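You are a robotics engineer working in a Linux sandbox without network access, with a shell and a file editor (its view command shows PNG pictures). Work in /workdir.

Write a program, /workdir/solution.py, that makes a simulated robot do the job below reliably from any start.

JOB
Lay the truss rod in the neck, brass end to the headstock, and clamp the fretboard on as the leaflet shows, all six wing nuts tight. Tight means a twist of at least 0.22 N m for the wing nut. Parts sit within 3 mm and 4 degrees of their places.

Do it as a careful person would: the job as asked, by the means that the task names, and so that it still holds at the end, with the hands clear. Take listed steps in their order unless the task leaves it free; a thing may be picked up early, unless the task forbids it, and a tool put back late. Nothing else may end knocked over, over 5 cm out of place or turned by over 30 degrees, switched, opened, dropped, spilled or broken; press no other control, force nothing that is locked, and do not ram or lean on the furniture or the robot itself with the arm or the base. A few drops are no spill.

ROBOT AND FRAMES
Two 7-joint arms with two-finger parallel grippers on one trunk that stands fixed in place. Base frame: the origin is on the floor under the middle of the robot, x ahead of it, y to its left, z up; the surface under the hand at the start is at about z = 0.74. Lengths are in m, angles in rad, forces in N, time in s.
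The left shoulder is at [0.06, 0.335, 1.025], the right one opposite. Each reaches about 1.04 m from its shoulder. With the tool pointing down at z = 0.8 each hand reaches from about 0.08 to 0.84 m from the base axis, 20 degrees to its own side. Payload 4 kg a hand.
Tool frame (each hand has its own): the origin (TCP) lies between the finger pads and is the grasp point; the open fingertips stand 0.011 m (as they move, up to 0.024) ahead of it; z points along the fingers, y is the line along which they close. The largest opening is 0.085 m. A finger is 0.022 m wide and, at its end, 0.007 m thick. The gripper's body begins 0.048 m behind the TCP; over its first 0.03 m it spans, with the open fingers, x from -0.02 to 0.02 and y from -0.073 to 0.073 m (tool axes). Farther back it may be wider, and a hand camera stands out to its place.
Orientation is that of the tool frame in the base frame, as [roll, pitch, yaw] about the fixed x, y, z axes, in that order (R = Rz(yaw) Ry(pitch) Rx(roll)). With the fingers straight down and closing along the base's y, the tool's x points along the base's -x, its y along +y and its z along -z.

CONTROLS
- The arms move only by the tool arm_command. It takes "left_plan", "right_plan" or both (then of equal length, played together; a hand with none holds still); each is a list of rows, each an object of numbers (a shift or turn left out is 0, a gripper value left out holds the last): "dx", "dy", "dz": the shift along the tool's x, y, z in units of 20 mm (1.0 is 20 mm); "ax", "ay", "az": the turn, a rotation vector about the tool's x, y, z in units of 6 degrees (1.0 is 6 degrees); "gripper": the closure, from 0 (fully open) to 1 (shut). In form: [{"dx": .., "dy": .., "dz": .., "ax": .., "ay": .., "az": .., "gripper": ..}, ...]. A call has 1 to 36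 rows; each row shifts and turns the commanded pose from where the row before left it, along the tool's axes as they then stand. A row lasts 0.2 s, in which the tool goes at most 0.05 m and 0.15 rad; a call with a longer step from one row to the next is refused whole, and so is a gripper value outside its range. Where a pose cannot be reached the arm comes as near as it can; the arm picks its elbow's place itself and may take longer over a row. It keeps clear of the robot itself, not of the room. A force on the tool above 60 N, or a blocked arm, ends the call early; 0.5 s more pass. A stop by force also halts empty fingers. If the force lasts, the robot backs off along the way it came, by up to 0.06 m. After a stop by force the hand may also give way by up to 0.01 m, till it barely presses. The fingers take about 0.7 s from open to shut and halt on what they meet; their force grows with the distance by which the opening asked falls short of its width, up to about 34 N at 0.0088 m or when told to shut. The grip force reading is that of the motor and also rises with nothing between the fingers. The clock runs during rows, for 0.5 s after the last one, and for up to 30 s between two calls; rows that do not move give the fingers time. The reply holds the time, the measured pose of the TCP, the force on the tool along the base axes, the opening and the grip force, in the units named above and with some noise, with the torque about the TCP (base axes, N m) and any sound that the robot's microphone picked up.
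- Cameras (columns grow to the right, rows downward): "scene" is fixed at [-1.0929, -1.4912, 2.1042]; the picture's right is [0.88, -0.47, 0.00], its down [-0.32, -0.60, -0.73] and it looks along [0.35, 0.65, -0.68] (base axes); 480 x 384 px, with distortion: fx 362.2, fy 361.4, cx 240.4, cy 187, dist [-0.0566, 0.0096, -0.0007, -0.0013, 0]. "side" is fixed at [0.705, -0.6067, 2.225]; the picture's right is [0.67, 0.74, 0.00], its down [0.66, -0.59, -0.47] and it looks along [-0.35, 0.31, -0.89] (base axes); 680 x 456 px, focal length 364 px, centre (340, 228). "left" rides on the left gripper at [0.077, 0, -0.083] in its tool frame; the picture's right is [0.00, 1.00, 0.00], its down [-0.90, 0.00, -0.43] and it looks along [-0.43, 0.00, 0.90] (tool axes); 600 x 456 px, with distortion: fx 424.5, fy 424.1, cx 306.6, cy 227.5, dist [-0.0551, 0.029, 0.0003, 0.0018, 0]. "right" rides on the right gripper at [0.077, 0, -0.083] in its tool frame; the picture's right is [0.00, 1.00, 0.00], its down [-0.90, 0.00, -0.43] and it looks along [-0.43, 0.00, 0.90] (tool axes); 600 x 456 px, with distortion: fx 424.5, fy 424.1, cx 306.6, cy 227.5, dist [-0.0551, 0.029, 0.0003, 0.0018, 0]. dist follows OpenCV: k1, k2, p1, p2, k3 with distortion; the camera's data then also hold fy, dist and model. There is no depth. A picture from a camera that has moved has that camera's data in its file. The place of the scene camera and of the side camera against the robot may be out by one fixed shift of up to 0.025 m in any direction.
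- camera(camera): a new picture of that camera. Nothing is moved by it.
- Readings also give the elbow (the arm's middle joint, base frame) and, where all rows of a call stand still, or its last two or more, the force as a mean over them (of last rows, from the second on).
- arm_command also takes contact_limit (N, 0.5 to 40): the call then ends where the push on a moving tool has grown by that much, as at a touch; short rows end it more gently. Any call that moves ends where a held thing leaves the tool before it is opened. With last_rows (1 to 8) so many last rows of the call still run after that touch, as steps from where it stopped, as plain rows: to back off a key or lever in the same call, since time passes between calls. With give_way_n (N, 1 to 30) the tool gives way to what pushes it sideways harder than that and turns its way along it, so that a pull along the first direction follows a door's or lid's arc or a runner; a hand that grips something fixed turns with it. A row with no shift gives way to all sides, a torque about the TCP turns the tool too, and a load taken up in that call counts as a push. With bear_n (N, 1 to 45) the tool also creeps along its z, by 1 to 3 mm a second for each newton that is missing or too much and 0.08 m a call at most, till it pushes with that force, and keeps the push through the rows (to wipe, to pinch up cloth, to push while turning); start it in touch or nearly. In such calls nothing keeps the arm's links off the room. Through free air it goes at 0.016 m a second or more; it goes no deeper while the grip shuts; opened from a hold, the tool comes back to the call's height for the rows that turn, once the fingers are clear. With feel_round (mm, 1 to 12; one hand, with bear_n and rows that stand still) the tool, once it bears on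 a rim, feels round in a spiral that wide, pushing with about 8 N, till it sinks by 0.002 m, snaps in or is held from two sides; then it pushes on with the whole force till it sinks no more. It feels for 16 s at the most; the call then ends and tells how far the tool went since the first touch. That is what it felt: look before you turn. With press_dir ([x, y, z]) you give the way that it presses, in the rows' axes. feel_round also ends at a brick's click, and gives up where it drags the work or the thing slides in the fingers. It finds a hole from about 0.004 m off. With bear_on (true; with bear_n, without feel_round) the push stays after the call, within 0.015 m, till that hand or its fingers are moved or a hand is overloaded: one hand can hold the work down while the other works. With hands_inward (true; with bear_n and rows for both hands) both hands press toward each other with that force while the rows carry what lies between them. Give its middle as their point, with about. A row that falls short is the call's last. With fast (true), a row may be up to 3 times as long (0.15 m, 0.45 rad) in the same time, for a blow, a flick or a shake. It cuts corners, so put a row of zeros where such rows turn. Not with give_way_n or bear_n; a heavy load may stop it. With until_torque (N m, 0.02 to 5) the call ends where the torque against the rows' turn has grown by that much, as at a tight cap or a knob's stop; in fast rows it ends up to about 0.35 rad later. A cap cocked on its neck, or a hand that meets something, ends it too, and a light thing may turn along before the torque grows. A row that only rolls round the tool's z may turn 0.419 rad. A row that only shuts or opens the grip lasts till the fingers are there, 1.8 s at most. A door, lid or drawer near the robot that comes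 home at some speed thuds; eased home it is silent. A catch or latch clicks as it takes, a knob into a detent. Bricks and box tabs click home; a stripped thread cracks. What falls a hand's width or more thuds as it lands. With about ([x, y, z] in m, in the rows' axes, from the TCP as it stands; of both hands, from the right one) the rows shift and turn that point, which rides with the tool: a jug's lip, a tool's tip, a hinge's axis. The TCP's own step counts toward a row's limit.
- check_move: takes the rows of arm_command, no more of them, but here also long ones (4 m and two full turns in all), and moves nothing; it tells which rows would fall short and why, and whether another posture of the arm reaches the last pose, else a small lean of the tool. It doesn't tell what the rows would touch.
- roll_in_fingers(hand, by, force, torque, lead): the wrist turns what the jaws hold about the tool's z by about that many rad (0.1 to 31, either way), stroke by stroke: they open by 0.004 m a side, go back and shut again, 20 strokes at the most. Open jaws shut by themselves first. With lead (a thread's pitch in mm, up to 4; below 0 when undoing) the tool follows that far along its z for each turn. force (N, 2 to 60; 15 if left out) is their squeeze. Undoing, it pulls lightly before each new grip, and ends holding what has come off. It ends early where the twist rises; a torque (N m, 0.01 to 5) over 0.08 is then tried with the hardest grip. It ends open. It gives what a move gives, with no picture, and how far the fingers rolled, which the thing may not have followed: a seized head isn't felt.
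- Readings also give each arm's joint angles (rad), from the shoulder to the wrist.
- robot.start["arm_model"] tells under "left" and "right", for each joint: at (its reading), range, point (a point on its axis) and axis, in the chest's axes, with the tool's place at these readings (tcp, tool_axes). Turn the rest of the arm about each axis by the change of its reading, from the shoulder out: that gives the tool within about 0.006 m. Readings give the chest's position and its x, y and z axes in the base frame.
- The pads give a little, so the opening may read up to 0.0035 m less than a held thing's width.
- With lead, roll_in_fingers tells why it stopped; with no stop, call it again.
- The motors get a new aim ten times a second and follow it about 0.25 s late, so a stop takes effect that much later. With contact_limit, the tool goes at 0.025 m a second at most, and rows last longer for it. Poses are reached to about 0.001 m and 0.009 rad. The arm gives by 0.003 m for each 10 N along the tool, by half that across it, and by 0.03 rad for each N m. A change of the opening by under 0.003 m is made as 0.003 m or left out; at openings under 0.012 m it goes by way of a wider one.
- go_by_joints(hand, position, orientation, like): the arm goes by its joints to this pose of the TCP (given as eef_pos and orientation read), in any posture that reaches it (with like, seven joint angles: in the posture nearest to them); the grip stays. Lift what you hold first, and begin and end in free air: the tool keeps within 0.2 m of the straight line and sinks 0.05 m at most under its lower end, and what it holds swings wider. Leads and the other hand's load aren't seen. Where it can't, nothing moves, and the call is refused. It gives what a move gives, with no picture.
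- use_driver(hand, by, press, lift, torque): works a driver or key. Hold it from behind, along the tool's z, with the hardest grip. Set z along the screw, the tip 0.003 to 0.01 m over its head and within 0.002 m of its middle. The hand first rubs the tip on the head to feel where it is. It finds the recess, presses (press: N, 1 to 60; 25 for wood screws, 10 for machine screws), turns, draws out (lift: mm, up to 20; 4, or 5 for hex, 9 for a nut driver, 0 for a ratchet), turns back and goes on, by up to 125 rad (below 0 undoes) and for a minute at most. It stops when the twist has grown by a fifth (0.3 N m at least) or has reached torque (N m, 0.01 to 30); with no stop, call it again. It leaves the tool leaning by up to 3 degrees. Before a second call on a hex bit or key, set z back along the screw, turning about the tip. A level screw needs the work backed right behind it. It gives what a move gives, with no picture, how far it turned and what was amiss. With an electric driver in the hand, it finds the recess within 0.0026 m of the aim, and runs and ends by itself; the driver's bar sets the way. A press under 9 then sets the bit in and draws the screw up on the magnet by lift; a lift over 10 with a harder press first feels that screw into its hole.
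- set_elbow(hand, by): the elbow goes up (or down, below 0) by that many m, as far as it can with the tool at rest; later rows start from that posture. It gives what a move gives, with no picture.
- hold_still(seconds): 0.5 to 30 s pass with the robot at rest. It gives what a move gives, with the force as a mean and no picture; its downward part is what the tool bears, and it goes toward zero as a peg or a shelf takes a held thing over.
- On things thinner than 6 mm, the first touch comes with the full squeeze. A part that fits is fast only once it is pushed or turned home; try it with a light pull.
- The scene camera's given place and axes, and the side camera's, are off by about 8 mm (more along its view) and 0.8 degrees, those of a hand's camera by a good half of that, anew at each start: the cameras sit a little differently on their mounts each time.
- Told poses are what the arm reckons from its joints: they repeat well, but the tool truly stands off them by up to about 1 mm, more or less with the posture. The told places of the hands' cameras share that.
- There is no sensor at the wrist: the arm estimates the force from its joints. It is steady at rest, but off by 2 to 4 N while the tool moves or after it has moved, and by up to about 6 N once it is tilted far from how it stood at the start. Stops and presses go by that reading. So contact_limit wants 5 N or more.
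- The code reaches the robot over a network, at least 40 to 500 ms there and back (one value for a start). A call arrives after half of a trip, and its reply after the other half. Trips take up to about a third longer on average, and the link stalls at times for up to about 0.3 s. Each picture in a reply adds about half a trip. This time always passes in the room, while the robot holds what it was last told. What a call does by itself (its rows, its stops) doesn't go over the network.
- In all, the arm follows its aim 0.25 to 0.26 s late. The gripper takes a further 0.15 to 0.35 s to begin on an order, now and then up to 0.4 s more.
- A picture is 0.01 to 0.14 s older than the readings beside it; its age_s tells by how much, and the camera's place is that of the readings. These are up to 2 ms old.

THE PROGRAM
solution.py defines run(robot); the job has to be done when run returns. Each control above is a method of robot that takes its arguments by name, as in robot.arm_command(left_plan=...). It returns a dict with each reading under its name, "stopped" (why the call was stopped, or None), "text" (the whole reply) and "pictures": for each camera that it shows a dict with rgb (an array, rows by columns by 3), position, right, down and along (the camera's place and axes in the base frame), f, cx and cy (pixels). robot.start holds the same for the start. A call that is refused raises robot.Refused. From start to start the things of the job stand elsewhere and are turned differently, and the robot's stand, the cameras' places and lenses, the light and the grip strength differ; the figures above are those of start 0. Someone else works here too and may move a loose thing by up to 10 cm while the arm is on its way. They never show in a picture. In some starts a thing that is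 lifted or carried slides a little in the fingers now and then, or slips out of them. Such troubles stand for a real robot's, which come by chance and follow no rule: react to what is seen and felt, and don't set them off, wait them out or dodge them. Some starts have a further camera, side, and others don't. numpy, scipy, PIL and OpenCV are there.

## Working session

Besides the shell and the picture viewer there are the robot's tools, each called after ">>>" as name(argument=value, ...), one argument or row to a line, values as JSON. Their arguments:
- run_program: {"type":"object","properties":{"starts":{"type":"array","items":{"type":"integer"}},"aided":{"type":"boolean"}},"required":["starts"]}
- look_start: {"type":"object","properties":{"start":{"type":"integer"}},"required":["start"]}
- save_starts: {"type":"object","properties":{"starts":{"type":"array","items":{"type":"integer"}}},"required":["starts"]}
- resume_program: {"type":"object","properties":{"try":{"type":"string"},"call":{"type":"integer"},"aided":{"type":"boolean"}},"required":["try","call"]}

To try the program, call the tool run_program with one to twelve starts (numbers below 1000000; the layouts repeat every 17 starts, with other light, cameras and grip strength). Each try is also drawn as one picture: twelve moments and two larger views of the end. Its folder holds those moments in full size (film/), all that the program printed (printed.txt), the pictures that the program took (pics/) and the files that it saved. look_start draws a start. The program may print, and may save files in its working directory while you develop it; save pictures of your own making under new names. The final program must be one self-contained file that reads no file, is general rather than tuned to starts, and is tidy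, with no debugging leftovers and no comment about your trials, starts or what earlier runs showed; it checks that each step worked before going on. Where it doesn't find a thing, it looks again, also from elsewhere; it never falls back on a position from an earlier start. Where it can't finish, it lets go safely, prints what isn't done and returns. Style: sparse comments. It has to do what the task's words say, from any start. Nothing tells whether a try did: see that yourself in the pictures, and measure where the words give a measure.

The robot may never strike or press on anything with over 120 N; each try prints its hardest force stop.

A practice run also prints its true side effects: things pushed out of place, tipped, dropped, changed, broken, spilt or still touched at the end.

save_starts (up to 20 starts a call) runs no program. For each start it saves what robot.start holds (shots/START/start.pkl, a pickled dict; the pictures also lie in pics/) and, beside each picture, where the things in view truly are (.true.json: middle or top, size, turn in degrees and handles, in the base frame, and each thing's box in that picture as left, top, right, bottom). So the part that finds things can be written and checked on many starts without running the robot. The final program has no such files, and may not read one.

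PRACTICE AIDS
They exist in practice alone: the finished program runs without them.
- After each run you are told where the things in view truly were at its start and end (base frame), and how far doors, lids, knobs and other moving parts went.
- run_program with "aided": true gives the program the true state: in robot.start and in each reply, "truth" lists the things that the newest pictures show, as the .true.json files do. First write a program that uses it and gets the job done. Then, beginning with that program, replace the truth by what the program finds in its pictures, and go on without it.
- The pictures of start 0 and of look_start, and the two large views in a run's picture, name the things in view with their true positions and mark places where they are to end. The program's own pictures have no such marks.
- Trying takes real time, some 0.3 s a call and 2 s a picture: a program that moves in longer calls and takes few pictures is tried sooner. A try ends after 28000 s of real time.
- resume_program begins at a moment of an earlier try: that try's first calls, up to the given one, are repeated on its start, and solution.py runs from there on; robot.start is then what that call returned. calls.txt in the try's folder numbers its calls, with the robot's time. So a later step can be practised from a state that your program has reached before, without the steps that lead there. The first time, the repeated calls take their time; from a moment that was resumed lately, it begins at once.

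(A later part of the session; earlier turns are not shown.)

```bash
cd /workdir && for b in 044 050 062 064 066 067; do cat runs/${b}_start*/log.txt; done | grep "^Setback" | sed 's/[0-9]\+ mm/N mm/' | cut -c1-90 | sort | uniq -c | sort -rn; grep -l "fretboard slipped\|caul slipped\|rod slipped" runs/*/log.txt | tr '\n' ' '; echo; grep -h -B3 -A8 "thud" runs/067_start94/log.txt | cut -c1-200
```

```text
     39 Setback: the wing nut slipped out of the fingers.
     12 Setback: the wing nut is not where it was.
     11 Setback: the left hand has no free way.
      9 Setback: the clamp bar slipped out of the fingers.
      8 Setback: the wing nut has moved.
      7 Setback: the jaws closed to N mm on the wing nut.
      7 Setback: the clamp bar has moved.
      6 Setback: no loose wing nut is to be seen.
      6 Setback: a wing nut has slid in the fingers.
      5 Setback: the truss rod is not where it was.
      4 Setback: the wing nut can't be taken where it lies.
      4 Setback: the right hand was stopped on its way: the arm fell short.
      4 Setback: the pin slipped out of the fingers.
      3 Setback: the fingers met something on their way to the wing nut.
      3 Setback: the clamp bar is not where it was.
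      2 Setback: the truss rod is not seen in the hand.
      2 Setback: the left hand was stopped on its way: the arm fell short.
      1 Setback: the truss rod does not lie in its place.
      1 Setback: the pin can't be taken where it lies.
      1 Setback: the jaws closed to N mm on the clamp bar.
runs/042_start29/log.txt runs/053_start0/log.txt runs/053_start1/log.txt runs/053_start10/log.txt runs/053_start11/log.txt runs/053_start2/log.txt runs/053_start3/log.txt runs/053_start4/log.txt runs/053_start5/log.txt runs/053_start6/log.txt runs/053_start7/log.txt runs/053_start8/log.txt runs/053_start9/log.txt runs/054_start10/log.txt runs/054_start3/log.txt runs/054_start6/log.txt runs/054_start7/log.txt runs/060_start10/log.txt runs/065_start12/log.txt 
  [654] take wing nut [397.19  75.77 740.  ] yaw 178.4 tilt 0.0 right: width 17 open 29 lean 0 twist 2.2 stretch 534 cost 0.9 -> goal tilt 0 lean 0 twist 0.1
     got width 16.7
   [664] stopped: stopped in row 6 (right hand): the held thing left the tool; the commanded pose is now the measured one
>  SOUND ['heard: thud']
Setback: the wing nut slipped out of the fingers.
   [682] stock boar(556,-470,745) nut(399,77,751) nut(850,-569,751) nut(721,-614,751)
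  [690] take wing nut [397.24  76.3  739.93] yaw 43.7 tilt 0.0 right: width 17 open 29 lean 0 twist -0.1 stretch 534 cost 0.6 -> goal tilt 0 lean 0 twist 0.1
     got width 16.7
   [701] in hand, 1 views: share 0.82 slid 0.9 [-0.5 -0.3 -0.6 -0.  -0.4  0. ]
## step 12 run_down call 729 t=1528
  [735] take wing nut [ 716.53 -605.45  748.41] yaw 26.9 tilt 90.0 right: width 18 open 30 lean 10 twist 0.9 stretch 684 cost 1.1 -> goal tilt 90 lean 10 twist -1.0
     got width 18.4
```

>>> run_program(
  starts=[103,104,105,106,107,108,109,110,111,112,113,114],
)

```text
start 103: the program ran to its end; ended at 2270 s after 1016 calls; force stops 0; side effects: none; picture: runs/068_start103/film.png
truly, at the start (base frame, m): blue truss rod middle [0.75, 0.329, 0.745], turned -89.0 degrees; slotted rosewood fretboard middle [0.679, 0.37, 0.76], turned -89.0 degrees; long maple caul middle [0.682, -0.139, 0.752], turned -91.0 degrees; brass locating pin middle [0.58, -0.224, 0.766], turned -86.0 degrees; brass locating pin middle [0.584, -0.28, 0.766], turned -86.0 degrees; red clamp bar middle [0.757, 0.01, 0.746], turned 0.0 degrees; red clamp bar middle [0.773, -0.173, 0.746], turned 179.0 degrees; red clamp bar middle [0.781, -0.378, 0.746], turned 164.0 degrees; wing nut middle [0.587, -0.412, 0.748], turned -131.0 degrees; wing nut middle [0.387, -0.269, 0.748], turned 166.0 degrees; wing nut middle [0.38, -0.386, 0.748], turned -76.0 degrees; wing nut middle [0.516, -0.24, 0.757], turned 133.0 degrees; wing nut middle [0.747, -0.063, 0.75], turned 80.0 degrees; wing nut middle [0.919, -0.142, 0.748], turned -78.0 degrees; neck clamping jig middle [0.557, 0.19, 0.79], turned -90.0 degrees; wing nut board middle [0.534, -0.256, 0.75], turned -86.0 degrees
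truly, at the end (base frame, m): blue truss rod middle [0.557, 0.114, 0.783], turned -90.0 degrees; slotted rosewood fretboard middle [0.557, 0.105, 0.791], turned -90.0 degrees; long maple caul middle [0.557, 0.106, 0.806], turned -90.0 degrees; red clamp bar middle [0.558, -0.045, 0.824], turned 89.0 degrees; red clamp bar middle [0.558, 0.104, 0.824], turned 90.0 degrees; red clamp bar middle [0.558, 0.255, 0.824], turned 90.0 degrees; wing nut middle [0.51, 0.255, 0.84], turned 114.0 degrees; wing nut middle [0.51, 0.105, 0.84], turned 78.0 degrees; wing nut middle [0.604, 0.255, 0.84], turned 61.0 degrees; wing nut middle [0.51, -0.045, 0.84], turned 134.0 degrees; wing nut middle [0.604, -0.045, 0.84], turned 84.0 degrees; wing nut middle [0.604, 0.105, 0.84], turned 48.0 degrees; short tone bar middle [0.432, -0.608, 0.747], turned 2.0 degrees; long tone bar middle [0.442, -0.652, 0.747], turned -1.0 degrees; red-marked cross brace middle [0.497, -0.698, 0.747], turned 0.0 degrees; black speed knob middle [0.429, 0.811, 0.747], turned -90.0 degrees
Setback: the fretboard slipped out of the fingers. [147]
Setback: the wing nut slipped out of the fingers. [337]
Setback: the wing nut slipped out of the fingers. [708]
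END t=2270 calls 1016 done [1016]

start 104: the program ran to its end; ended at 1909 s after 928 calls; force stops 0; side effects: none; picture: runs/068_start104/film.png
truly, at the start (base frame, m): blue truss rod middle [0.767, 0.288, 0.745], turned -88.0 degrees; slotted rosewood fretboard middle [0.69, 0.287, 0.76], turned -95.0 degrees; long maple caul middle [0.674, -0.21, 0.752], turned -92.0 degrees; brass locating pin middle [0.6, -0.292, 0.766], turned -90.0 degrees; brass locating pin middle [0.6, -0.348, 0.766], turned -90.0 degrees; red clamp bar middle [0.748, -0.031, 0.746], turned 7.0 degrees; red clamp bar middle [0.9, -0.296, 0.746], turned -169.0 degrees; red clamp bar middle [0.817, -0.347, 0.746], turned -26.0 degrees; wing nut middle [0.502, -0.462, 0.748], turned 50.0 degrees; wing nut middle [0.416, -0.381, 0.748], turned 71.0 degrees; wing nut middle [0.753, -0.461, 0.748], turned 152.0 degrees; wing nut middle [0.743, -0.194, 0.748], turned 116.0 degrees; wing nut middle [0.369, -0.216, 0.748], turned -84.0 degrees; wing nut middle [0.666, -0.502, 0.748], turned -155.0 degrees; neck clamping jig middle [0.557, 0.14, 0.79], turned -90.0 degrees; wing nut board middle [0.552, -0.32, 0.75], turned -90.0 degrees
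truly, at the end (base frame, m): blue truss rod middle [0.556, 0.065, 0.783], turned -90.0 degrees; slotted rosewood fretboard middle [0.556, 0.056, 0.791], turned -90.0 degrees; long maple caul middle [0.557, 0.056, 0.806], turned -90.0 degrees; red clamp bar middle [0.557, -0.094, 0.824], turned 90.0 degrees; red clamp bar middle [0.557, 0.206, 0.824], turned -90.0 degrees; red clamp bar middle [0.556, 0.056, 0.824], turned -90.0 degrees; wing nut middle [0.603, 0.055, 0.84], turned 29.0 degrees; wing nut middle [0.509, 0.056, 0.84], turned 68.0 degrees; wing nut middle [0.51, 0.206, 0.84], turned -122.0 degrees; wing nut middle [0.603, -0.095, 0.84], turned 97.0 degrees; wing nut middle [0.509, -0.094, 0.84], turned -55.0 degrees; wing nut middle [0.604, 0.205, 0.84], turned 52.0 degrees; short tone bar middle [0.432, -0.658, 0.747], turned 2.0 degrees; long tone bar middle [0.442, -0.702, 0.747], turned -1.0 degrees; short brace middle [0.567, -0.614, 0.745], turned 0.0 degrees; short brace middle [0.587, -0.658, 0.745], turned 3.0 degrees
END t=1909 calls 928 done [928]

start 105: the program ran to its end; ended at 2182 s after 975 calls; force stops 0; side effects: none; picture: runs/068_start105/film.png
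truly, at the start (base frame, m): blue truss rod middle [0.753, 0.327, 0.745], turned -90.0 degrees; slotted rosewood fretboard middle [0.679, 0.334, 0.76], turned -88.0 degrees; long maple caul middle [0.667, -0.154, 0.752], turned -91.0 degrees; brass locating pin middle [0.563, -0.274, 0.766], turned -82.0 degrees; brass locating pin middle [0.571, -0.33, 0.766], turned -82.0 degrees; red clamp bar middle [0.756, 0.028, 0.746], turned 0.0 degrees; red clamp bar middle [0.727, -0.183, 0.746], turned -4.0 degrees; red clamp bar middle [0.818, -0.298, 0.746], turned 138.0 degrees; wing nut middle [0.501, -0.237, 0.757], turned -87.0 degrees; wing nut middle [0.38, -0.385, 0.748], turned 40.0 degrees; wing nut middle [0.837, -0.185, 0.748], turned -112.0 degrees; wing nut middle [0.514, -0.364, 0.757], turned 114.0 degrees; wing nut middle [0.787, -0.19, 0.748], turned 105.0 degrees; neck clamping jig middle [0.557, 0.19, 0.79], turned -90.0 degrees; wing nut board middle [0.519, -0.309, 0.75], turned -82.0 degrees; short brace middle [0.567, -0.564, 0.745], turned 0.0 degrees
truly, at the end (base frame, m): blue truss rod middle [0.556, 0.114, 0.783], turned -90.0 degrees; slotted rosewood fretboard middle [0.557, 0.105, 0.791], turned -90.0 degrees; long maple caul middle [0.558, 0.106, 0.806], turned -90.0 degrees; red clamp bar middle [0.556, -0.045, 0.824], turned 89.0 degrees; red clamp bar middle [0.557, 0.104, 0.824], turned -90.0 degrees; red clamp bar middle [0.556, 0.254, 0.824], turned 90.0 degrees; wing nut middle [0.51, -0.045, 0.84], turned 123.0 degrees; wing nut middle [0.604, -0.045, 0.84], turned 95.0 degrees; wing nut middle [0.604, 0.255, 0.84], turned 43.0 degrees; wing nut middle [0.604, 0.105, 0.84], turned 45.0 degrees; wing nut middle [0.51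, 0.255, 0.84], turned 90.0 degrees; wing nut middle [0.51, 0.105, 0.84], turned 73.0 degrees; short tone bar middle [0.432, -0.608, 0.747], turned 2.0 degrees; long tone bar middle [0.442, -0.652, 0.747], turned -1.0 degrees; short brace middle [0.567, -0.564, 0.745], turned 0.0 degrees; red-marked cross brace middle [0.497, -0.698, 0.747], turned 0.0 degrees
END t=2182 calls 975 done [975]

start 106: the program ran to its end; ended at 2199 s after 1072 calls; force stops 0; side effects: none; picture: runs/068_start106/film.png
truly, at the start (base frame, m): blue truss rod middle [0.746, 0.335, 0.745], turned -92.0 degrees; slotted rosewood fretboard middle [0.679, 0.375, 0.76], turned -91.0 degrees; long maple caul middle [0.674, -0.137, 0.752], turned -89.0 degrees; brass locating pin middle [0.6, -0.242, 0.766], turned -90.0 degrees; brass locating pin middle [0.6, -0.298, 0.766], turned -90.0 degrees; red clamp bar middle [0.757, 0.033, 0.746], turned -178.0 degrees; red clamp bar middle [0.892, -0.2, 0.746], turned -130.0 degrees; red clamp bar middle [0.889, -0.343, 0.746], turned -117.0 degrees; wing nut middle [0.598, -0.445, 0.748], turned -92.0 degrees; wing nut middle [0.532, -0.235, 0.757], turned 3.0 degrees; wing nut middle [0.398, -0.244, 0.748], turned -75.0 degrees; wing nut middle [0.464, -0.416, 0.748], turned 0.0 degrees; wing nut middle [0.738, -0.12, 0.748], turned 106.0 degrees; wing nut middle [0.759, -0.193, 0.748], turned 56.0 degrees; neck clamping jig middle [0.557, 0.19, 0.79], turned -90.0 degrees; wing nut board middle [0.552, -0.27, 0.75], turned -90.0 degrees
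truly, at the end (base frame, m): blue truss rod middle [0.556, 0.115, 0.783], turned -90.0 degrees; slotted rosewood fretboard middle [0.556, 0.105, 0.791], turned -90.0 degrees; long maple caul middle [0.556, 0.105, 0.806], turned -90.0 degrees; red clamp bar middle [0.555, -0.045, 0.824], turned -90.0 degrees; red clamp bar middle [0.556, 0.106, 0.824], turned -89.0 degrees; red clamp bar middle [0.556, 0.256, 0.824], turned -90.0 degrees; wing nut middle [0.603, 0.255, 0.84], turned 38.0 degrees; wing nut middle [0.508, -0.045, 0.84], turned 120.0 degrees; wing nut middle [0.509, 0.105, 0.84], turned -119.0 degrees; wing nut middle [0.509, 0.255, 0.84], turned 97.0 degrees; wing nut middle [0.602, -0.045, 0.84], turned 79.0 degrees; wing nut middle [0.603, 0.105, 0.84], turned 21.0 degrees; short tone bar middle [0.432, -0.608, 0.747], turned 2.0 degrees; long tone bar middle [0.442, -0.652, 0.747], turned -1.0 degrees; short brace middle [0.567, -0.564, 0.745], turned 0.0 degrees; red-marked cross brace middle [0.497, -0.698, 0.747], turned 0.0 degrees
Setback: the fretboard slipped out of the fingers. [159]
Setback: the clamp bar is not where it was. [275]
Setback: a wing nut has slid in the fingers. [519]
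END t=2199 calls 1072 done [1072]

start 107: the program ran to its end; ended at 1889 s after 899 calls; force stops 0; side effects: none; picture: runs/068_start107/film.png
truly, at the start (base frame, m): blue truss rod middle [0.772, 0.327, 0.745], turned -90.0 degrees; slotted rosewood fretboard middle [0.685, 0.388, 0.76], turned -90.0 degrees; long maple caul middle [0.684, -0.15, 0.752], turned -90.0 degrees; brass locating pin middle [0.591, -0.225, 0.766], turned -89.0 degrees; brass locating pin middle [0.592, -0.281, 0.766], turned -89.0 degrees; red clamp bar middle [0.741, 0.006, 0.746], turned -3.0 degrees; red clamp bar middle [0.813, -0.14, 0.746], turned 91.0 degrees; red clamp bar middle [0.888, -0.305, 0.746], turned 143.0 degrees; wing nut middle [0.396, -0.246, 0.748], turned -1.0 degrees; wing nut middle [0.387, -0.072, 0.748], turned 78.0 degrees; wing nut middle [0.764, -0.22, 0.748], turned -138.0 degrees; wing nut middle [0.569, -0.417, 0.748], turned -123.0 degrees; wing nut middle [0.75, -0.298, 0.748], turned -122.0 degrees; neck clamping jig middle [0.557, 0.19, 0.79], turned -90.0 degrees; wing nut board middle [0.544, -0.254, 0.75], turned -89.0 degrees; fretboard rest middle [0.685, 0.388, 0.748], turned -90.0 degrees
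truly, at the end (base frame, m): blue truss rod middle [0.556, 0.114, 0.783], turned -90.0 degrees; slotted rosewood fretboard middle [0.556, 0.105, 0.791], turned -90.0 degrees; long maple caul middle [0.556, 0.106, 0.806], turned -90.0 degrees; red clamp bar middle [0.555, -0.045, 0.824], turned -91.0 degrees; red clamp bar middle [0.557, 0.105, 0.824], turned 90.0 degrees; red clamp bar middle [0.556, 0.255, 0.824], turned 90.0 degrees; wing nut middle [0.603, 0.105, 0.84], turned 57.0 degrees; wing nut middle [0.509, -0.045, 0.84], turned 126.0 degrees; wing nut middle [0.509, 0.105, 0.84], turned -107.0 degrees; wing nut middle [0.603, -0.045, 0.84], turned 93.0 degrees; wing nut middle [0.603, 0.255, 0.84], turned -138.0 degrees; wing nut middle [0.509, 0.255, 0.84], turned -77.0 degrees; short tone bar middle [0.432, -0.608, 0.747], turned 2.0 degrees; long tone bar middle [0.442, -0.652, 0.747], turned -1.0 degrees; red-marked cross brace middle [0.497, -0.698, 0.747], turned 0.0 degrees; black speed knob middle [0.429, 0.811, 0.747], turned -90.0 degrees
END t=1889 calls 899 done [899]

start 108: the program ran to its end; ended at 2799 s after 1337 calls; force stops 0; side effects: none; picture: runs/068_start108/film.png
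truly, at the start (base frame, m): blue truss rod middle [0.76, 0.308, 0.745], turned -93.0 degrees; slotted rosewood fretboard middle [0.683, 0.377, 0.76], turned -87.0 degrees; long maple caul middle [0.67, -0.136, 0.752], turned -90.0 degrees; brass locating pin middle [0.596, -0.236, 0.766], turned -88.0 degrees; brass locating pin middle [0.599, -0.292, 0.766], turned -88.0 degrees; red clamp bar middle [0.754, 0.013, 0.746], turned 8.0 degrees; red clamp bar middle [0.738, -0.172, 0.746], turned -6.0 degrees; red clamp bar middle [0.839, -0.245, 0.746], turned -168.0 degrees; wing nut middle [0.388, -0.08, 0.748], turned -91.0 degrees; wing nut middle [0.776, -0.285, 0.748], turned 43.0 degrees; wing nut middle [0.568, -0.398, 0.748], turned 3.0 degrees; wing nut middle [0.498, -0.395, 0.748], turned 9.0 degrees; wing nut middle [0.355, -0.154, 0.748], turned 99.0 degrees; wing nut middle [0.345, -0.22, 0.748], turned 32.0 degrees; wing nut board middle [0.549, -0.266, 0.75], turned -88.0 degrees; neck clamping jig middle [0.557, 0.19, 0.79], turned -90.0 degrees
truly, at the end (base frame, m): blue truss rod middle [0.556, 0.115, 0.783], turned -90.0 degrees; slotted rosewood fretboard middle [0.557, 0.105, 0.791], turned -90.0 degrees; long maple caul middle [0.557, 0.104, 0.806], turned -90.0 degrees; red clamp bar middle [0.556, -0.044, 0.824], turned 90.0 degrees; red clamp bar middle [0.557, 0.106, 0.824], turned -89.0 degrees; red clamp bar middle [0.557, 0.256, 0.824], turned -91.0 degrees; wing nut middle [0.51, 0.256, 0.84], turned 89.0 degrees; wing nut middle [0.509, 0.106, 0.84], turned 65.0 degrees; wing nut middle [0.603, 0.105, 0.84], turned -158.0 degrees; wing nut middle [0.603, -0.045, 0.84], turned 75.0 degrees; wing nut middle [0.509, -0.044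, 0.84], turned 132.0 degrees; wing nut middle [0.604, 0.255, 0.84], turned 30.0 degrees; short tone bar middle [0.432, -0.608, 0.747], turned 2.0 degrees; long tone bar middle [0.442, -0.652, 0.747], turned -1.0 degrees; red-marked cross brace middle [0.497, -0.698, 0.747], turned 0.0 degrees; black speed knob middle [0.429, 0.811, 0.747], turned -90.0 degrees
Setback: a wing nut has slid in the fingers. [331]
Setback: a wing nut has slid in the fingers. [386]
Setback: a wing nut has slid in the fingers. [540]
Setback: a wing nut has slid in the fingers. [601]
Setback: a wing nut has slid in the fingers. [663]
Setback: a wing nut has slid in the fingers. [719]
Setback: a wing nut has slid in the fingers. [786]
Setback: a wing nut has slid in the fingers. [847]
END t=2799 calls 1337 done [1337]

start 109: the program ran to its end; ended at 2053 s after 989 calls; force stops 0; side effects: none; picture: runs/068_start109/film.png
truly, at the start (base frame, m): blue truss rod middle [0.74, 0.205, 0.745], turned -91.0 degrees; slotted rosewood fretboard middle [0.681, 0.29, 0.76], turned -90.0 degrees; long maple caul middle [0.686, -0.235, 0.752], turned -88.0 degrees; brass locating pin middle [0.6, -0.342, 0.766], turned -90.0 degrees; brass locating pin middle [0.6, -0.398, 0.766], turned -90.0 degrees; red clamp bar middle [0.754, -0.118, 0.746], turned -3.0 degrees; red clamp bar middle [0.839, -0.244, 0.746], turned -89.0 degrees; red clamp bar middle [0.503, -0.523, 0.746], turned -88.0 degrees; wing nut middle [0.399, -0.083, 0.748], turned 151.0 degrees; wing nut middle [0.673, -0.525, 0.748], turned -59.0 degrees; wing nut middle [0.783, -0.369, 0.748], turned 70.0 degrees; wing nut middle [0.791, -0.303, 0.748], turned 160.0 degrees; wing nut middle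 [0.909, -0.291, 0.748], turned -156.0 degrees; wing nut board middle [0.552, -0.37, 0.75], turned -90.0 degrees; neck clamping jig middle [0.557, 0.09, 0.79], turned -90.0 degrees; fretboard rest middle [0.681, 0.29, 0.748], turned -90.0 degrees
truly, at the end (base frame, m): blue truss rod middle [0.557, 0.014, 0.783], turned -90.0 degrees; slotted rosewood fretboard middle [0.557, 0.005, 0.791], turned -90.0 degrees; long maple caul middle [0.556, 0.004, 0.806], turned -90.0 degrees; red clamp bar middle [0.557, -0.145, 0.824], turned -90.0 degrees; red clamp bar middle [0.558, 0.005, 0.824], turned -90.0 degrees; red clamp bar middle [0.558, 0.156, 0.824], turned -90.0 degrees; wing nut middle [0.51, 0.005, 0.84], turned -104.0 degrees; wing nut middle [0.51, -0.145, 0.84], turned -56.0 degrees; wing nut middle [0.604, 0.155, 0.84], turned -156.0 degrees; wing nut middle [0.604, 0.005, 0.84], turned 13.0 degrees; wing nut middle [0.604, -0.145, 0.84], turned -124.0 degrees; wing nut middle [0.51, 0.155, 0.84], turned 69.0 degrees; short tone bar middle [0.432, -0.708, 0.747], turned 2.0 degrees; short brace middle [0.567, -0.664, 0.745], turned 0.0 degrees; long tone bar middle [0.442, -0.752, 0.747], turned -1.0 degrees; hardware board middle [0.562, 0.735, 0.75], turned -90.0 degrees
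Setback: the wing nut slipped out of the fingers. [473]
END t=2053 calls 989 done [989]

start 110: the program ran to its end; ended at 2218 s after 1029 calls; force stops 0; side effects: none; picture: runs/068_start110/film.png
truly, at the start (base frame, m): blue truss rod middle [0.749, 0.447, 0.745], turned -92.0 degrees; slotted rosewood fretboard middle [0.678, 0.454, 0.76], turned -89.0 degrees; long maple caul middle [0.676, -0.084, 0.752], turned -87.0 degrees; brass locating pin middle [0.592, -0.127, 0.766], turned -88.0 degrees; brass locating pin middle [0.594, -0.182, 0.766], turned -88.0 degrees; red clamp bar middle [0.752, 0.149, 0.746], turned 8.0 degrees; red clamp bar middle [0.878, -0.162, 0.746], turned 103.0 degrees; red clamp bar middle [0.9, -0.238, 0.746], turned 103.0 degrees; wing nut middle [0.809, -0.071, 0.748], turned 148.0 degrees; wing nut middle [0.358, 0.126, 0.748], turned -31.0 degrees; wing nut middle [0.47, -0.25, 0.748], turned 13.0 degrees; wing nut middle [0.6, -0.3, 0.748], turned -133.0 degrees; wing nut middle [0.75, -0.221, 0.748], turned 65.0 degrees; neck clamping jig middle [0.557, 0.29, 0.79], turned -90.0 degrees; wing nut board middle [0.545, -0.156, 0.75], turned -88.0 degrees; short brace middle [0.567, -0.464, 0.745], turned 0.0 degrees
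truly, at the end (base frame, m): blue truss rod middle [0.557, 0.214, 0.783], turned -90.0 degrees; slotted rosewood fretboard middle [0.557, 0.204, 0.791], turned -90.0 degrees; long maple caul middle [0.557, 0.206, 0.806], turned -90.0 degrees; red clamp bar middle [0.557, 0.054, 0.824], turned 90.0 degrees; red clamp bar middle [0.557, 0.205, 0.824], turned 91.0 degrees; red clamp bar middle [0.557, 0.355, 0.824], turned -90.0 degrees; wing nut middle [0.604, 0.055, 0.84], turned 12.0 degrees; wing nut middle [0.51, 0.205, 0.84], turned -105.0 degrees; wing nut middle [0.51, 0.055, 0.84], turned 58.0 degrees; wing nut middle [0.51, 0.355, 0.84], turned -92.0 degrees; wing nut middle [0.604, 0.355, 0.84], turned -124.0 degrees; wing nut middle [0.604, 0.205, 0.84], turned -129.0 degrees; long tone bar middle [0.442, -0.552, 0.747], turned -1.0 degrees; short tone bar middle [0.432, -0.508, 0.747], turned 2.0 degrees; red-marked cross brace middle [0.497, -0.598, 0.747], turned 0.0 degrees; short brace middle [0.587, -0.508, 0.745], turned 3.0 degrees
Setback: the wing nut is not where it was. [389]
END t=2218 calls 1029 done [1029]

start 111: the program ran to its end; ended at 2311 s after 1076 calls; force stops 0; side effects: none; picture: runs/068_start111/film.png
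truly, at the start (base frame, m): blue truss rod middle [0.752, 0.134, 0.745], turned -88.0 degrees; slotted rosewood fretboard middle [0.683, 0.141, 0.76], turned -92.0 degrees; long maple caul middle [0.685, -0.334, 0.752], turned -90.0 degrees; brass locating pin middle [0.6, -0.442, 0.766], turned -90.0 degrees; brass locating pin middle [0.6, -0.498, 0.766], turned -90.0 degrees; red clamp bar middle [0.751, -0.197, 0.746], turned 1.0 degrees; red clamp bar middle [0.769, -0.392, 0.746], turned 9.0 degrees; red clamp bar middle [0.918, -0.472, 0.746], turned 164.0 degrees; wing nut middle [0.722, -0.615, 0.748], turned 27.0 degrees; wing nut middle [0.487, -0.375, 0.75], turned -177.0 degrees; wing nut middle [0.571, -0.481, 0.757], turned -62.0 degrees; wing nut middle [0.557, -0.596, 0.748], turned 17.0 degrees; wing nut middle [0.851, -0.572, 0.748], turned 87.0 degrees; wing nut middle [0.445, -0.602, 0.748], turned 69.0 degrees; neck clamping jig middle [0.557, -0.01, 0.79], turned -90.0 degrees; wing nut board middle [0.552, -0.47, 0.75], turned -90.0 degrees
truly, at the end (base frame, m): blue truss rod middle [0.557, -0.086, 0.783], turned -90.0 degrees; slotted rosewood fretboard middle [0.556, -0.095, 0.791], turned -90.0 degrees; long maple caul middle [0.557, -0.095, 0.806], turned -90.0 degrees; brass locating pin middle [0.569, 0.1, 0.792], turned -30.0 degrees; red clamp bar middle [0.557, -0.245, 0.824], turned -90.0 degrees; red clamp bar middle [0.557, -0.095, 0.824], turned 90.0 degrees; red clamp bar middle [0.557, 0.054, 0.824], turned 90.0 degrees; wing nut middle [0.604, 0.055, 0.84], turned -153.0 degrees; wing nut middle [0.51, 0.055, 0.84], turned 66.0 degrees; wing nut middle [0.51, -0.095, 0.84], turned 124.0 degrees; wing nut board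 middle [0.552, -0.47, 0.75], turned -90.0 degrees; hardware board middle [0.562, 0.635, 0.75], turned -90.0 degrees; short tone bar middle [0.432, -0.808, 0.747], turned 2.0 degrees; long tone bar middle [0.442, -0.852, 0.747], turned -1.0 degrees; red-marked cross brace middle [0.497, -0.898, 0.747], turned 0.0 degrees
Setback: the pin does not lie in its place. [149]
Setback: the clamp bar slipped out of the fingers. [268]
Setback: the clamp bar is not where it was. [304]
Setback: the wing nut slipped out of the fingers. [364]
Setback: the wing nut slipped out of the fingers. [819]
END t=2311 calls 1076 done [1076]

start 112: the program ran to its end; ended at 691 s after 348 calls; force stops 0; side effects: none; picture: runs/068_start112/film.png
truly, at the start (base frame, m): blue truss rod middle [0.761, 0.236, 0.745], turned -89.0 degrees; slotted rosewood fretboard middle [0.69, 0.275, 0.76], turned -86.0 degrees; long maple caul middle [0.668, -0.257, 0.752], turned -91.0 degrees; brass locating pin middle [0.582, -0.336, 0.766], turned -87.0 degrees; brass locating pin middle [0.584, -0.392, 0.766], turned -87.0 degrees; red clamp bar middle [0.754, -0.082, 0.746], turned -3.0 degrees; red clamp bar middle [0.919, -0.335, 0.746], turned -35.0 degrees; red clamp bar middle [0.548, -0.504, 0.746], turned 78.0 degrees; wing nut middle [0.409, -0.048, 0.748], turned -178.0 degrees; wing nut middle [0.327, -0.165, 0.748], turned 129.0 degrees; wing nut middle [0.363, -0.305, 0.748], turned 60.0 degrees; wing nut middle [0.797, -0.289, 0.748], turned -64.0 degrees; wing nut middle [0.738, -0.237, 0.748], turned 134.0 degrees; wing nut middle [0.734, -0.329, 0.748], turned -72.0 degrees; neck clamping jig middle [0.557, 0.09, 0.79], turned -90.0 degrees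; wing nut board middle [0.535, -0.367, 0.75], turned -87.0 degrees
truly, at the end (base frame, m): blue truss rod middle [0.557, 0.014, 0.783], turned -90.0 degrees; slotted rosewood fretboard middle [0.557, 0.005, 0.791], turned -90.0 degrees; long maple caul middle [0.557, 0.006, 0.806], turned -90.0 degrees; red clamp bar middle [0.557, -0.144, 0.824], turned -90.0 degrees; red clamp bar middle [0.558, 0.005, 0.824], turned -90.0 degrees; red clamp bar middle [0.556, 0.156, 0.824], turned 90.0 degrees; wing nut middle [0.396, -0.001, 0.75], turned -180.0 degrees; wing nut middle [0.327, -0.165, 0.748], turned 129.0 degrees; wing nut middle [0.363, -0.305, 0.748], turned 60.0 degrees; wing nut middle [0.738, -0.237, 0.748], turned 134.0 degrees; short tone bar middle [0.432, -0.708, 0.747], turned 2.0 degrees; black speed knob middle [0.429, 0.711, 0.747], turned -90.0 degrees; black speed knob middle [0.367, 0.723, 0.747], turned -90.0 degrees; long tone bar middle [0.442, -0.752, 0.747], turned -1.0 degrees; knurled thumb bolt middle [0.617, 0.675, 0.762], turned -90.0 degrees; wing nut board middle [0.535, -0.366, 0.75], turned -87.0 degrees
Setback: the left hand was stopped on its way: the arm fell short. [322]
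Setback: the left hand was stopped on its way: the arm fell short. [324]
Setback: the left hand was stopped on its way: the arm fell short. [326]
Setback: the left hand was stopped on its way: the arm fell short. [328]
Setback: the left hand was stopped on its way: the arm fell short. [330]
Setback: the left hand was stopped on its way: the arm fell short. [332]
Setback: the left hand was stopped on its way: the arm fell short. [334]
Setback: the left hand was stopped on its way: the arm fell short. [336]
Setback: the left hand was stopped on its way: the arm fell short. [338]
Setback: the left hand was stopped on its way: the arm fell short. [340]
Setback: the left hand was stopped on its way: the arm fell short. [342]
Setback: the left hand was stopped on its way: the arm fell short. [344]
END t=691 calls 348 NOT DONE 17 [348]

start 113: the program ran to its end; ended at 2574 s after 1133 calls; force stops 0; side effects: none; picture: runs/068_start113/film.png
truly, at the start (base frame, m): blue truss rod middle [0.758, 0.32, 0.745], turned -92.0 degrees; slotted rosewood fretboard middle [0.691, 0.346, 0.76], turned -87.0 degrees; long maple caul middle [0.68, -0.14, 0.752], turned -90.0 degrees; brass locating pin middle [0.579, -0.248, 0.766], turned -85.0 degrees; brass locating pin middle [0.584, -0.303, 0.766], turned -85.0 degrees; red clamp bar middle [0.751, 0.024, 0.746], turned -8.0 degrees; red clamp bar middle [0.747, -0.163, 0.746], turned -9.0 degrees; red clamp bar middle [0.745, -0.344, 0.746], turned -1.0 degrees; wing nut middle [0.906, -0.16, 0.748], turned -153.0 degrees; wing nut middle [0.486, -0.253, 0.757], turned -19.0 degrees; wing nut middle [0.377, -0.428, 0.748], turned 42.0 degrees; wing nut middle [0.656, -0.435, 0.748], turned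 124.0 degrees; wing nut middle [0.908, -0.348, 0.748], turned -79.0 degrees; wing nut middle [0.592, -0.202, 0.757], turned 160.0 degrees; neck clamping jig middle [0.557, 0.19, 0.79], turned -90.0 degrees; wing nut board middle [0.534, -0.28, 0.75], turned -85.0 degrees
truly, at the end (base frame, m): blue truss rod middle [0.557, 0.114, 0.783], turned -90.0 degrees; slotted rosewood fretboard middle [0.556, 0.104, 0.791], turned -90.0 degrees; long maple caul middle [0.556, 0.105, 0.806], turned -90.0 degrees; red clamp bar middle [0.557, 0.254, 0.824], turned -90.0 degrees; red clamp bar middle [0.557, -0.045, 0.824], turned -91.0 degrees; red clamp bar middle [0.558, 0.104, 0.824], turned -90.0 degrees; wing nut middle [0.51, 0.105, 0.84], turned 75.0 degrees; wing nut middle [0.604, -0.045, 0.84], turned 81.0 degrees; wing nut middle [0.51, 0.255, 0.84], turned 107.0 degrees; wing nut middle [0.604, 0.105, 0.84], turned -151.0 degrees; wing nut middle [0.604, 0.255, 0.84], turned 45.0 degrees; wing nut middle [0.51, -0.045, 0.84], turned 117.0 degrees; short tone bar middle [0.432, -0.608, 0.747], turned 2.0 degrees; long tone bar middle [0.442, -0.652, 0.747], turned -1.0 degrees; short brace middle [0.567, -0.564, 0.745], turned 0.0 degrees; red-marked cross brace middle [0.497, -0.698, 0.747], turned 0.0 degrees
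Setback: the clamp bar slipped out of the fingers. [233]
Setback: the wing nut slipped out of the fingers. [629]
Setback: the wing nut slipped out of the fingers. [706]
END t=2574 calls 1133 done [1133]

start 114: the program ran to its end; ended at 2010 s after 977 calls; force stops 0; side effects: none; picture: runs/068_start114/film.png
truly, at the start (base frame, m): blue truss rod middle [0.765, 0.197, 0.745], turned -90.0 degrees; slotted rosewood fretboard middle [0.702, 0.203, 0.76], turned -87.0 degrees; long maple caul middle [0.68, -0.351, 0.752], turned -89.0 degrees; brass locating pin middle [0.594, -0.373, 0.766], turned -88.0 degrees; brass locating pin middle [0.596, -0.429, 0.766], turned -88.0 degrees; red clamp bar middle [0.741, -0.134, 0.746], turned 179.0 degrees; red clamp bar middle [0.896, -0.381, 0.746], turned -50.0 degrees; red clamp bar middle [0.749, -0.464, 0.746], turned 4.0 degrees; wing nut middle [0.294, -0.401, 0.748], turned -145.0 degrees; wing nut middle [0.422, -0.346, 0.748], turned 79.0 degrees; wing nut middle [0.902, -0.468, 0.748], turned 89.0 degrees; wing nut middle [0.554, -0.567, 0.748], turned -87.0 degrees; wing nut middle [0.344, -0.082, 0.748], turned -97.0 degrees; wing nut middle [0.757, -0.354, 0.748], turned 0.0 degrees; neck clamping jig middle [0.557, 0.04, 0.79], turned -90.0 degrees; wing nut board middle [0.547, -0.402, 0.75], turned -88.0 degrees
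truly, at the end (base frame, m): blue truss rod middle [0.557, -0.036, 0.783], turned -90.0 degrees; slotted rosewood fretboard middle [0.557, -0.045, 0.791], turned -90.0 degrees; long maple caul middle [0.556, -0.045, 0.806], turned 90.0 degrees; brass locating pin middle [0.568, 0.15, 0.792], turned -23.0 degrees; red clamp bar middle [0.557, -0.195, 0.824], turned 89.0 degrees; red clamp bar middle [0.557, 0.105, 0.824], turned -91.0 degrees; red clamp bar middle [0.557, -0.046, 0.824], turned 90.0 degrees; wing nut middle [0.604, -0.045, 0.84], turned 82.0 degrees; wing nut middle [0.51, -0.195, 0.84], turned 109.0 degrees; wing nut middle [0.604, 0.105, 0.84], turned 26.0 degrees; wing nut middle [0.51, 0.105, 0.84], turned 71.0 degrees; wing nut middle [0.51, -0.045, 0.84], turned -45.0 degrees; hardware board middle [0.562, 0.685, 0.75], turned -90.0 degrees; short tone bar middle [0.432, -0.758, 0.747], turned 2.0 degrees; wing nut board middle [0.547, -0.402, 0.75], turned -88.0 degrees; short brace middle [0.567, -0.714, 0.745], turned 0.0 degrees
Setback: the wing nut has moved. [277]
Setback: the wing nut slipped out of the fingers. [435]
END t=2010 calls 977 done [977]
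```

```bash
cd /workdir && sed -n '/step 8/,$p' runs/068_start112/log.txt | cut -c1-330 | head -30; sed -n '300,326p' runs/068_start112/calls.txt | tr '\n' ';'
```

```text
## step 8 run_down call 300 t=593
  [308] take wing nut [409.02 -59.85 747.93] yaw -177.6 tilt 90.0 left: width 39 open 51 lean 54 twist 1.2 stretch 366 cost 2.3 -> goal tilt 0 lean 36 twist 0.6
     got width 38.6
   [322] left rows 5 {} -> [394.75 -14.27 794.26] lean 36 miss [ -1.2    0.27 -17.6   -0.11  -0.06   0.07] joints [ 0.56  1.45 -1.34  1.1  -1.83 -2.05  3.06] F [-1.2  2.  -0.2]
Setback: the left hand was stopped on its way: the arm fell short.
   [324] left rows 5 {} -> [392.25 -12.8  822.26] lean 35 miss [ -2.5    1.47 -17.    -0.4   -0.51  -0.08] joints [ 0.56  1.38 -1.32  1.12 -1.9  -2.05  3.06] F [-0.7  2.2 -0.4]
Setback: the left hand was stopped on its way: the arm fell short.
   [326] left rows 5 {} -> [390.95 -12.02 839.06] lean 35 miss [ -1.3    0.78 -28.2    0.    -0.33   0.4 ] joints [ 0.56  1.34 -1.3   1.12 -1.93 -2.05  3.06] F [-1.3  2.7  0.6]
Setback: the left hand was stopped on its way: the arm fell short.
   [328] left rows 5 {} -> [389.35 -10.83 854.97] lean 35 miss [ -1.6    1.18 -29.1   -0.5   -0.52  -0.08] joints [ 0.56  1.3  -1.29  1.13 -1.96 -2.05  3.06] F [0.3 2.5 0.8]
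Setback: the left hand was stopped on its way: the arm fell short.
   [330] left rows 5 {} -> [387.15  -9.65 870.57] lean 35 miss [ -2.2    1.18 -29.4   -0.06  -0.05   0.54] joints [ 0.56  1.26 -1.27  1.13 -2.   -2.05  3.06] F [-0.3  2.7  0.2]
Setback: the left hand was stopped on its way: the arm fell short.
   [332] left rows 5 {} -> [385.85  -8.96 879.37] lean 35 miss [ -1.3    0.69 -36.2   -0.39  -0.34   0.  ] joints [ 0.56  1.25 -1.28  1.14 -2.01 -2.06  3.05] F [-0.2  1.6 -0.8]
Setback: the left hand was stopped on its way: the arm fell short.
   [334] left rows 5 {} -> [385.15  -8.36 886.77] lean 35 miss [ -0.7    0.59 -37.6    0.06   0.    -0.06] joints [ 0.56  1.22 -1.26  1.14 -2.03 -2.05  3.07] F [0.2 1.7 0.5]
Setback: the left hand was stopped on its way: the arm fell short.
   [336] left rows 5 {} -> [383.35  -7.17 894.47] lean 34 miss [ -1.8    1.19 -37.3   -0.43  -0.54  -0.07] joints [ 0.56  1.21 -1.26  1.15 -2.04 -2.05  3.05] F [0.2 2.1 1.3]
Setback: the left hand was stopped on its way: the arm fell short.
   [338] left rows 5 {} -> [382.75  -7.38 901.37] lean 34 miss [ -0.6   -0.21 -38.1   -0.     0.05   0.09] joints [ 0.56  1.19 -1.25  1.15 -2.06 -2.05  3.06] F [-0.6  2.1  1.2]
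Setback: the left hand was stopped on its way: the arm fell short.
   [340] left rows 5 {} -> [382.15  -5.99 908.17] lean 34 miss [ -0.6    1.39 -38.2   -0.06   0.04   0.54] joints [ 0.56  1.18 -1.25  1.14 -2.07 -2.06  3.06] F [-0.9  1.5 -0.8]
Setback: the left hand was stopped on its way: the arm fell short.
   [342] left rows 5 {} -> [380.75  -5.49 913.87] lean 34 miss [ -1.4    0.49 -39.3   -0.48  -0.6   -0.1 ] joints [ 0.56  1.16 -1.24  1.16 -2.08 -2.05  3.06] F [-1.2  2.8  0.3]
Setback: the left hand was stopped on its way: the arm fell short.
   [344] left rows 5 {} -> [379.65  -4.6  920.47] lean 34 miss [ -1.1    0.89 -38.4   -0.06   0.09   0.06] joints [ 0.56  1.15 -1.24  1.15 -2.09 -2.06  3.06] F [0.  2.  0.6]
Setback: the left hand was stopped on its way: the arm fell short.
   [345] left rows 14 {} -> [ 500.34  159.91 1002.92] lean 30 miss [-132.66 -175.09  -87.08   15.4    23.09    7.19] joints [-0.09  1.09 -1.81  1.73 -1.67 -2.05  3.06] F [-2.1  2.   2.7]
   [346] unwound left [ 0.56  1.15 -1.24  1.15 -2.09 -2.06  3.06] -> [-0.01  0.15  0.02  1.9  -0.1   0.25  0.12] at [ 633.  336. 1090.]
END t=691 calls 348 NOT DONE 17
300 592.7 s hold_still;301 593.1 s check_move;302 597.6 s arm_command;303 598.0 s check_move;304 602.6 s arm_command;305 603.0 s camera;306 603.6 s check_move;307 606.9 s arm_command;308 607.3 s camera;309 609.6 s check_move;310 613.7 s arm_command;311 614.2 s check_move;312 621.1 s arm_command;313 621.5 s camera;314 625.1 s arm_command;315 627.4 s arm_command;316 629.2 s arm_command;317 629.6 s check_move;318 633.9 s arm_command;319 635.3 s arm_command;320 639.7 s arm_command;321 641.4 s arm_command;322 643.1 s arm_command;323 644.8 s arm_command;324 646.7 s arm_command;325 648.3 s arm_command;326 649.8 s arm_command;
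```

```bash
cd /workdir && sed -n '/step 8/,/step 11/p' runs/068_start108/log.txt | cut -c1-200 | head -50; grep -B4 -A10 "pin does not lie" runs/068_start111/log.txt | cut -c1-200
```

```text
## step 8 run_down call 289 t=547
  [297] take wing nut [397.66 -79.7  749.15] yaw -90.6 tilt 90.0 left: width 39 open 51 lean 36 twist 1.9 stretch 434 cost 2.6 -> goal tilt 0 lean 54 twist 1.7
     got width 38.7
  [319] take wing nut [336.6  -51.01 741.  ] yaw -28.3 tilt 0.0 right: width 17 open 29 lean 0 twist -1.3 stretch 400 cost 0.6 -> goal tilt 0 lean 0 twist -0.1
     got width 16.8
   [328] in hand, 1 views: share 0.88 slid 2.8 [ 2.2 -0.1  1.6  0.   1.2 -0. ]
   [331] in hand, 2 views: share 0.84 slid 3.1 [ 2.4 -0.2  1.2  0.  -1.  -0.1]
Setback: a wing nut has slid in the fingers.
   [369] stock boar(553,-265,744) nut(567,-398,752) nut(498,-394,752) nut(776,-282,752) nut(338,-51,752) nut(355,-152,752) nut(347,-216,752)
  [375] take wing nut [334.95 -50.68 741.16] yaw -28.0 tilt 0.0 right: width 17 open 29 lean 0 twist -1.3 stretch 399 cost 0.6 -> goal tilt 0 lean 0 twist -0.1
     got width 16.8
   [384] in hand, 1 views: share 0.84 slid 3.6 [ 1.4 -0.2  3.   0.   1.1 -0. ]
   [386] unwound left [-0.84  0.39 -0.4   1.6   0.16  1.19 -0.1 ] -> [-0.07  0.15 -0.06  1.89 -0.01  0.26  0.03] at [ 633.  335. 1090.]
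   [386] in hand, 1 views: share 0.84 slid 3.6 [ 1.2 -0.2  3.   0.   1.1 -0. ]
Setback: a wing nut has slid in the fingers.
   [412] stock boar(553,-265,746) nut(568,-396,752) nut(776,-284,752) nut(498,-393,752) nut(346,-218,752) nut(355,-155,752) nut(335,-51,752)
  [418] take wing nut [ 343.74 -155.37  749.48] yaw 98.8 tilt 90.0 right: width 39 open 51 lean 30 twist -0.3 stretch 501 cost 2.4 -> goal tilt 0 lean 60 twist 1.1
     got width 38.7
  [438] take wing nut [393.73 127.44 740.33] yaw 178.6 tilt 0.0 right: width 17 open 29 lean 0 twist 2.2 stretch 572 cost 0.8 -> goal tilt 0 lean 0 twist -0.1
     got width 16.8
   [449] in hand, 1 views: share 0.91 slid 1.3 [-0.7 -0.1  1.  -0.   0.2  0. ]
## step 9 run_down call 477 t=952
  [483] take wing nut [ 768.29 -276.85  749.41] yaw 43.1 tilt 90.0 right: width 18 open 30 lean 10 twist 0.7 stretch 676 cost 1.1 -> goal tilt 90 lean 12 twist -1.0
     got width 18.0
  [503] take wing nut [394.63 135.99 748.63] yaw -1.9 tilt 90.0 right: width 38 open 50 lean 54 twist 1.0 stretch 388 cost 2.5 -> goal tilt 0 lean 36 twist 0.7
     grazed after 1.9 F [ 0.7 -2.4 -2.6]
     got width 38.4
  [526] take wing nut [394.48  49.77 740.36] yaw -156.6 tilt 0.0 right: width 17 open 29 lean 0 twist -0.4 stretch 512 cost 0.6 -> goal tilt 0 lean 0 twist 0.0
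     got width 16.8
   [537] in hand, 1 views: share 0.71 slid 7.4 [-0.8  0.   6.8  0.  -1.6 -0. ]
   [540] in hand, 2 views: share 0.83 slid 4.6 [ 4.2 -0.  -0.  -0.   2.1  0. ]
Setback: a wing nut has slid in the fingers.
   [578] stock boar(553,-265,744) nut(567,-397,752) nut(498,-394,752) nut(392,47,752) nut(336,-51,752) nut(346,-217,752)
  [586] take wing nut [390.58  47.29 740.42] yaw -155.2 tilt 0.0 right: width 17 open 29 lean 0 twist -0.4 stretch 508 cost 0.6 -> goal tilt 0 lean 0 twist 0.0
     got width 16.8
   [597] in hand, 1 views: share 0.89 slid 3.5 [ 2.5 -0.3  2.1  0.   2.4 -0. ]
   [598] vetoed: left (row 14: the arm would meet the other arm; short by 0.028 m and 0.157 rad; no clear posture reaches 
   [600] unwound left [ 0.26  0.66  1.4   1.64 -0.66  1.41  0.72] -> [-0.    0.15  0.02  1.89 -0.05  0.26  0.06] at [ 633.  335. 1090.]
   [601] vetoed: left (row 23: the arm would meet the other arm; short by 0.003 m and 0.017 rad; no clear posture reaches 
   [601] in hand, 1 views: share 0.89 slid 3.6 [ 2.3 -0.3  2.2  0.   2.4 -0. ]
Setback: a wing nut has slid in the fingers.
   [627] stock boar(553,-265,746) nut(568,-396,752) nut(499,-393,752) nut(346,-218,752) nut(390,48,752) nut(337,-52,752)
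  [633] take wing nut [ 338.6  -210.67  749.29] yaw 32.3 tilt 90.0 right: width 39 open 51 lean 36 twist -0.9 stretch 390 cost 2.4 -> goal tilt 0 lean 54 twist -2.2
     got width 38.7
  [651] take wing nut [ 395.41 -151.3   741.09] yaw -150.3 tilt 0.0 right: width 17 open 29 lean 0 twist 0.0 stretch 386 cost 0.6 -> goal tilt 0 lean 0 twist 0.0
     got width 16.8
   [660] in hand, 1 views: share 0.70 slid 6.1 [-1.1 -0.1  5.9  0.  -0.5  0. ]
   [663] in hand, 2 views: share 0.81 slid 2.9 [ 2.6 -0.2  0.9 -0.  -0.2 -0. ]
Setback: a wing nut has slid in the fingers.
   [701] stock boar(553,-265,744) nut(567,-397,752) nut(498,-394,752) nut(390,47,752) nut(396,-150,752) nut(337,-51,752)
     got width 4.8
   [139] in hand, 1 views: share 0.65 slid 1.3 [ 1.1 -0.   0.6 -0.  -1.8  0. ]
   [142] lowered True: off [-0.2 -0.3  1.1] F [-2.9 -0.9  3.6]
   [149] seated pin False share 0.38 off 1.4 [-0.4  0.4  1.4 -0.   0.  -0. ]
Setback: the pin does not lie in its place.
   [154] seated pin True share 0.88 off 0.7 [-0.3  0.3  0.6 -0.  -0.  -0. ]
## step 3 put call 155 t=243
  [158] take fretboard [682.8  140.77 762.  ] yaw 88.3 tilt 0.0 right: width 50 open 60 lean 20 twist 1.0 stretch 708 cost 1.8 -> goal tilt 0 lean 20 twist 1.4
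     got width 50.1
   [175] in hand, 3 views: share 0.75 slid 0.8 [ 0.5  0.   0.1 -0.1 -0.  -0. ]
   [179] in hand, 1 views: share 0.97 slid 1.3 [-0.5 -0.2 -0.2 -0.  -0.2  0. ]
   [179] lowered True: off [ 0.3 -0.2  6.5] F [-2.4  2.3  0.3]
   [186] seated fretboard True share 0.97 off 1.1 [-0.5 -0.2  0.2 -0.1 -0.  -0.1]
## step 4 put call 187 t=300
  [190] take caul [ 684.81 -333.81  762.78] yaw 90.0 tilt 0.0 right: width 50 open 60 lean 0 twist 1.5 stretch 627 cost 1.2 -> goal tilt 0 lean 0 twist 1.1
```

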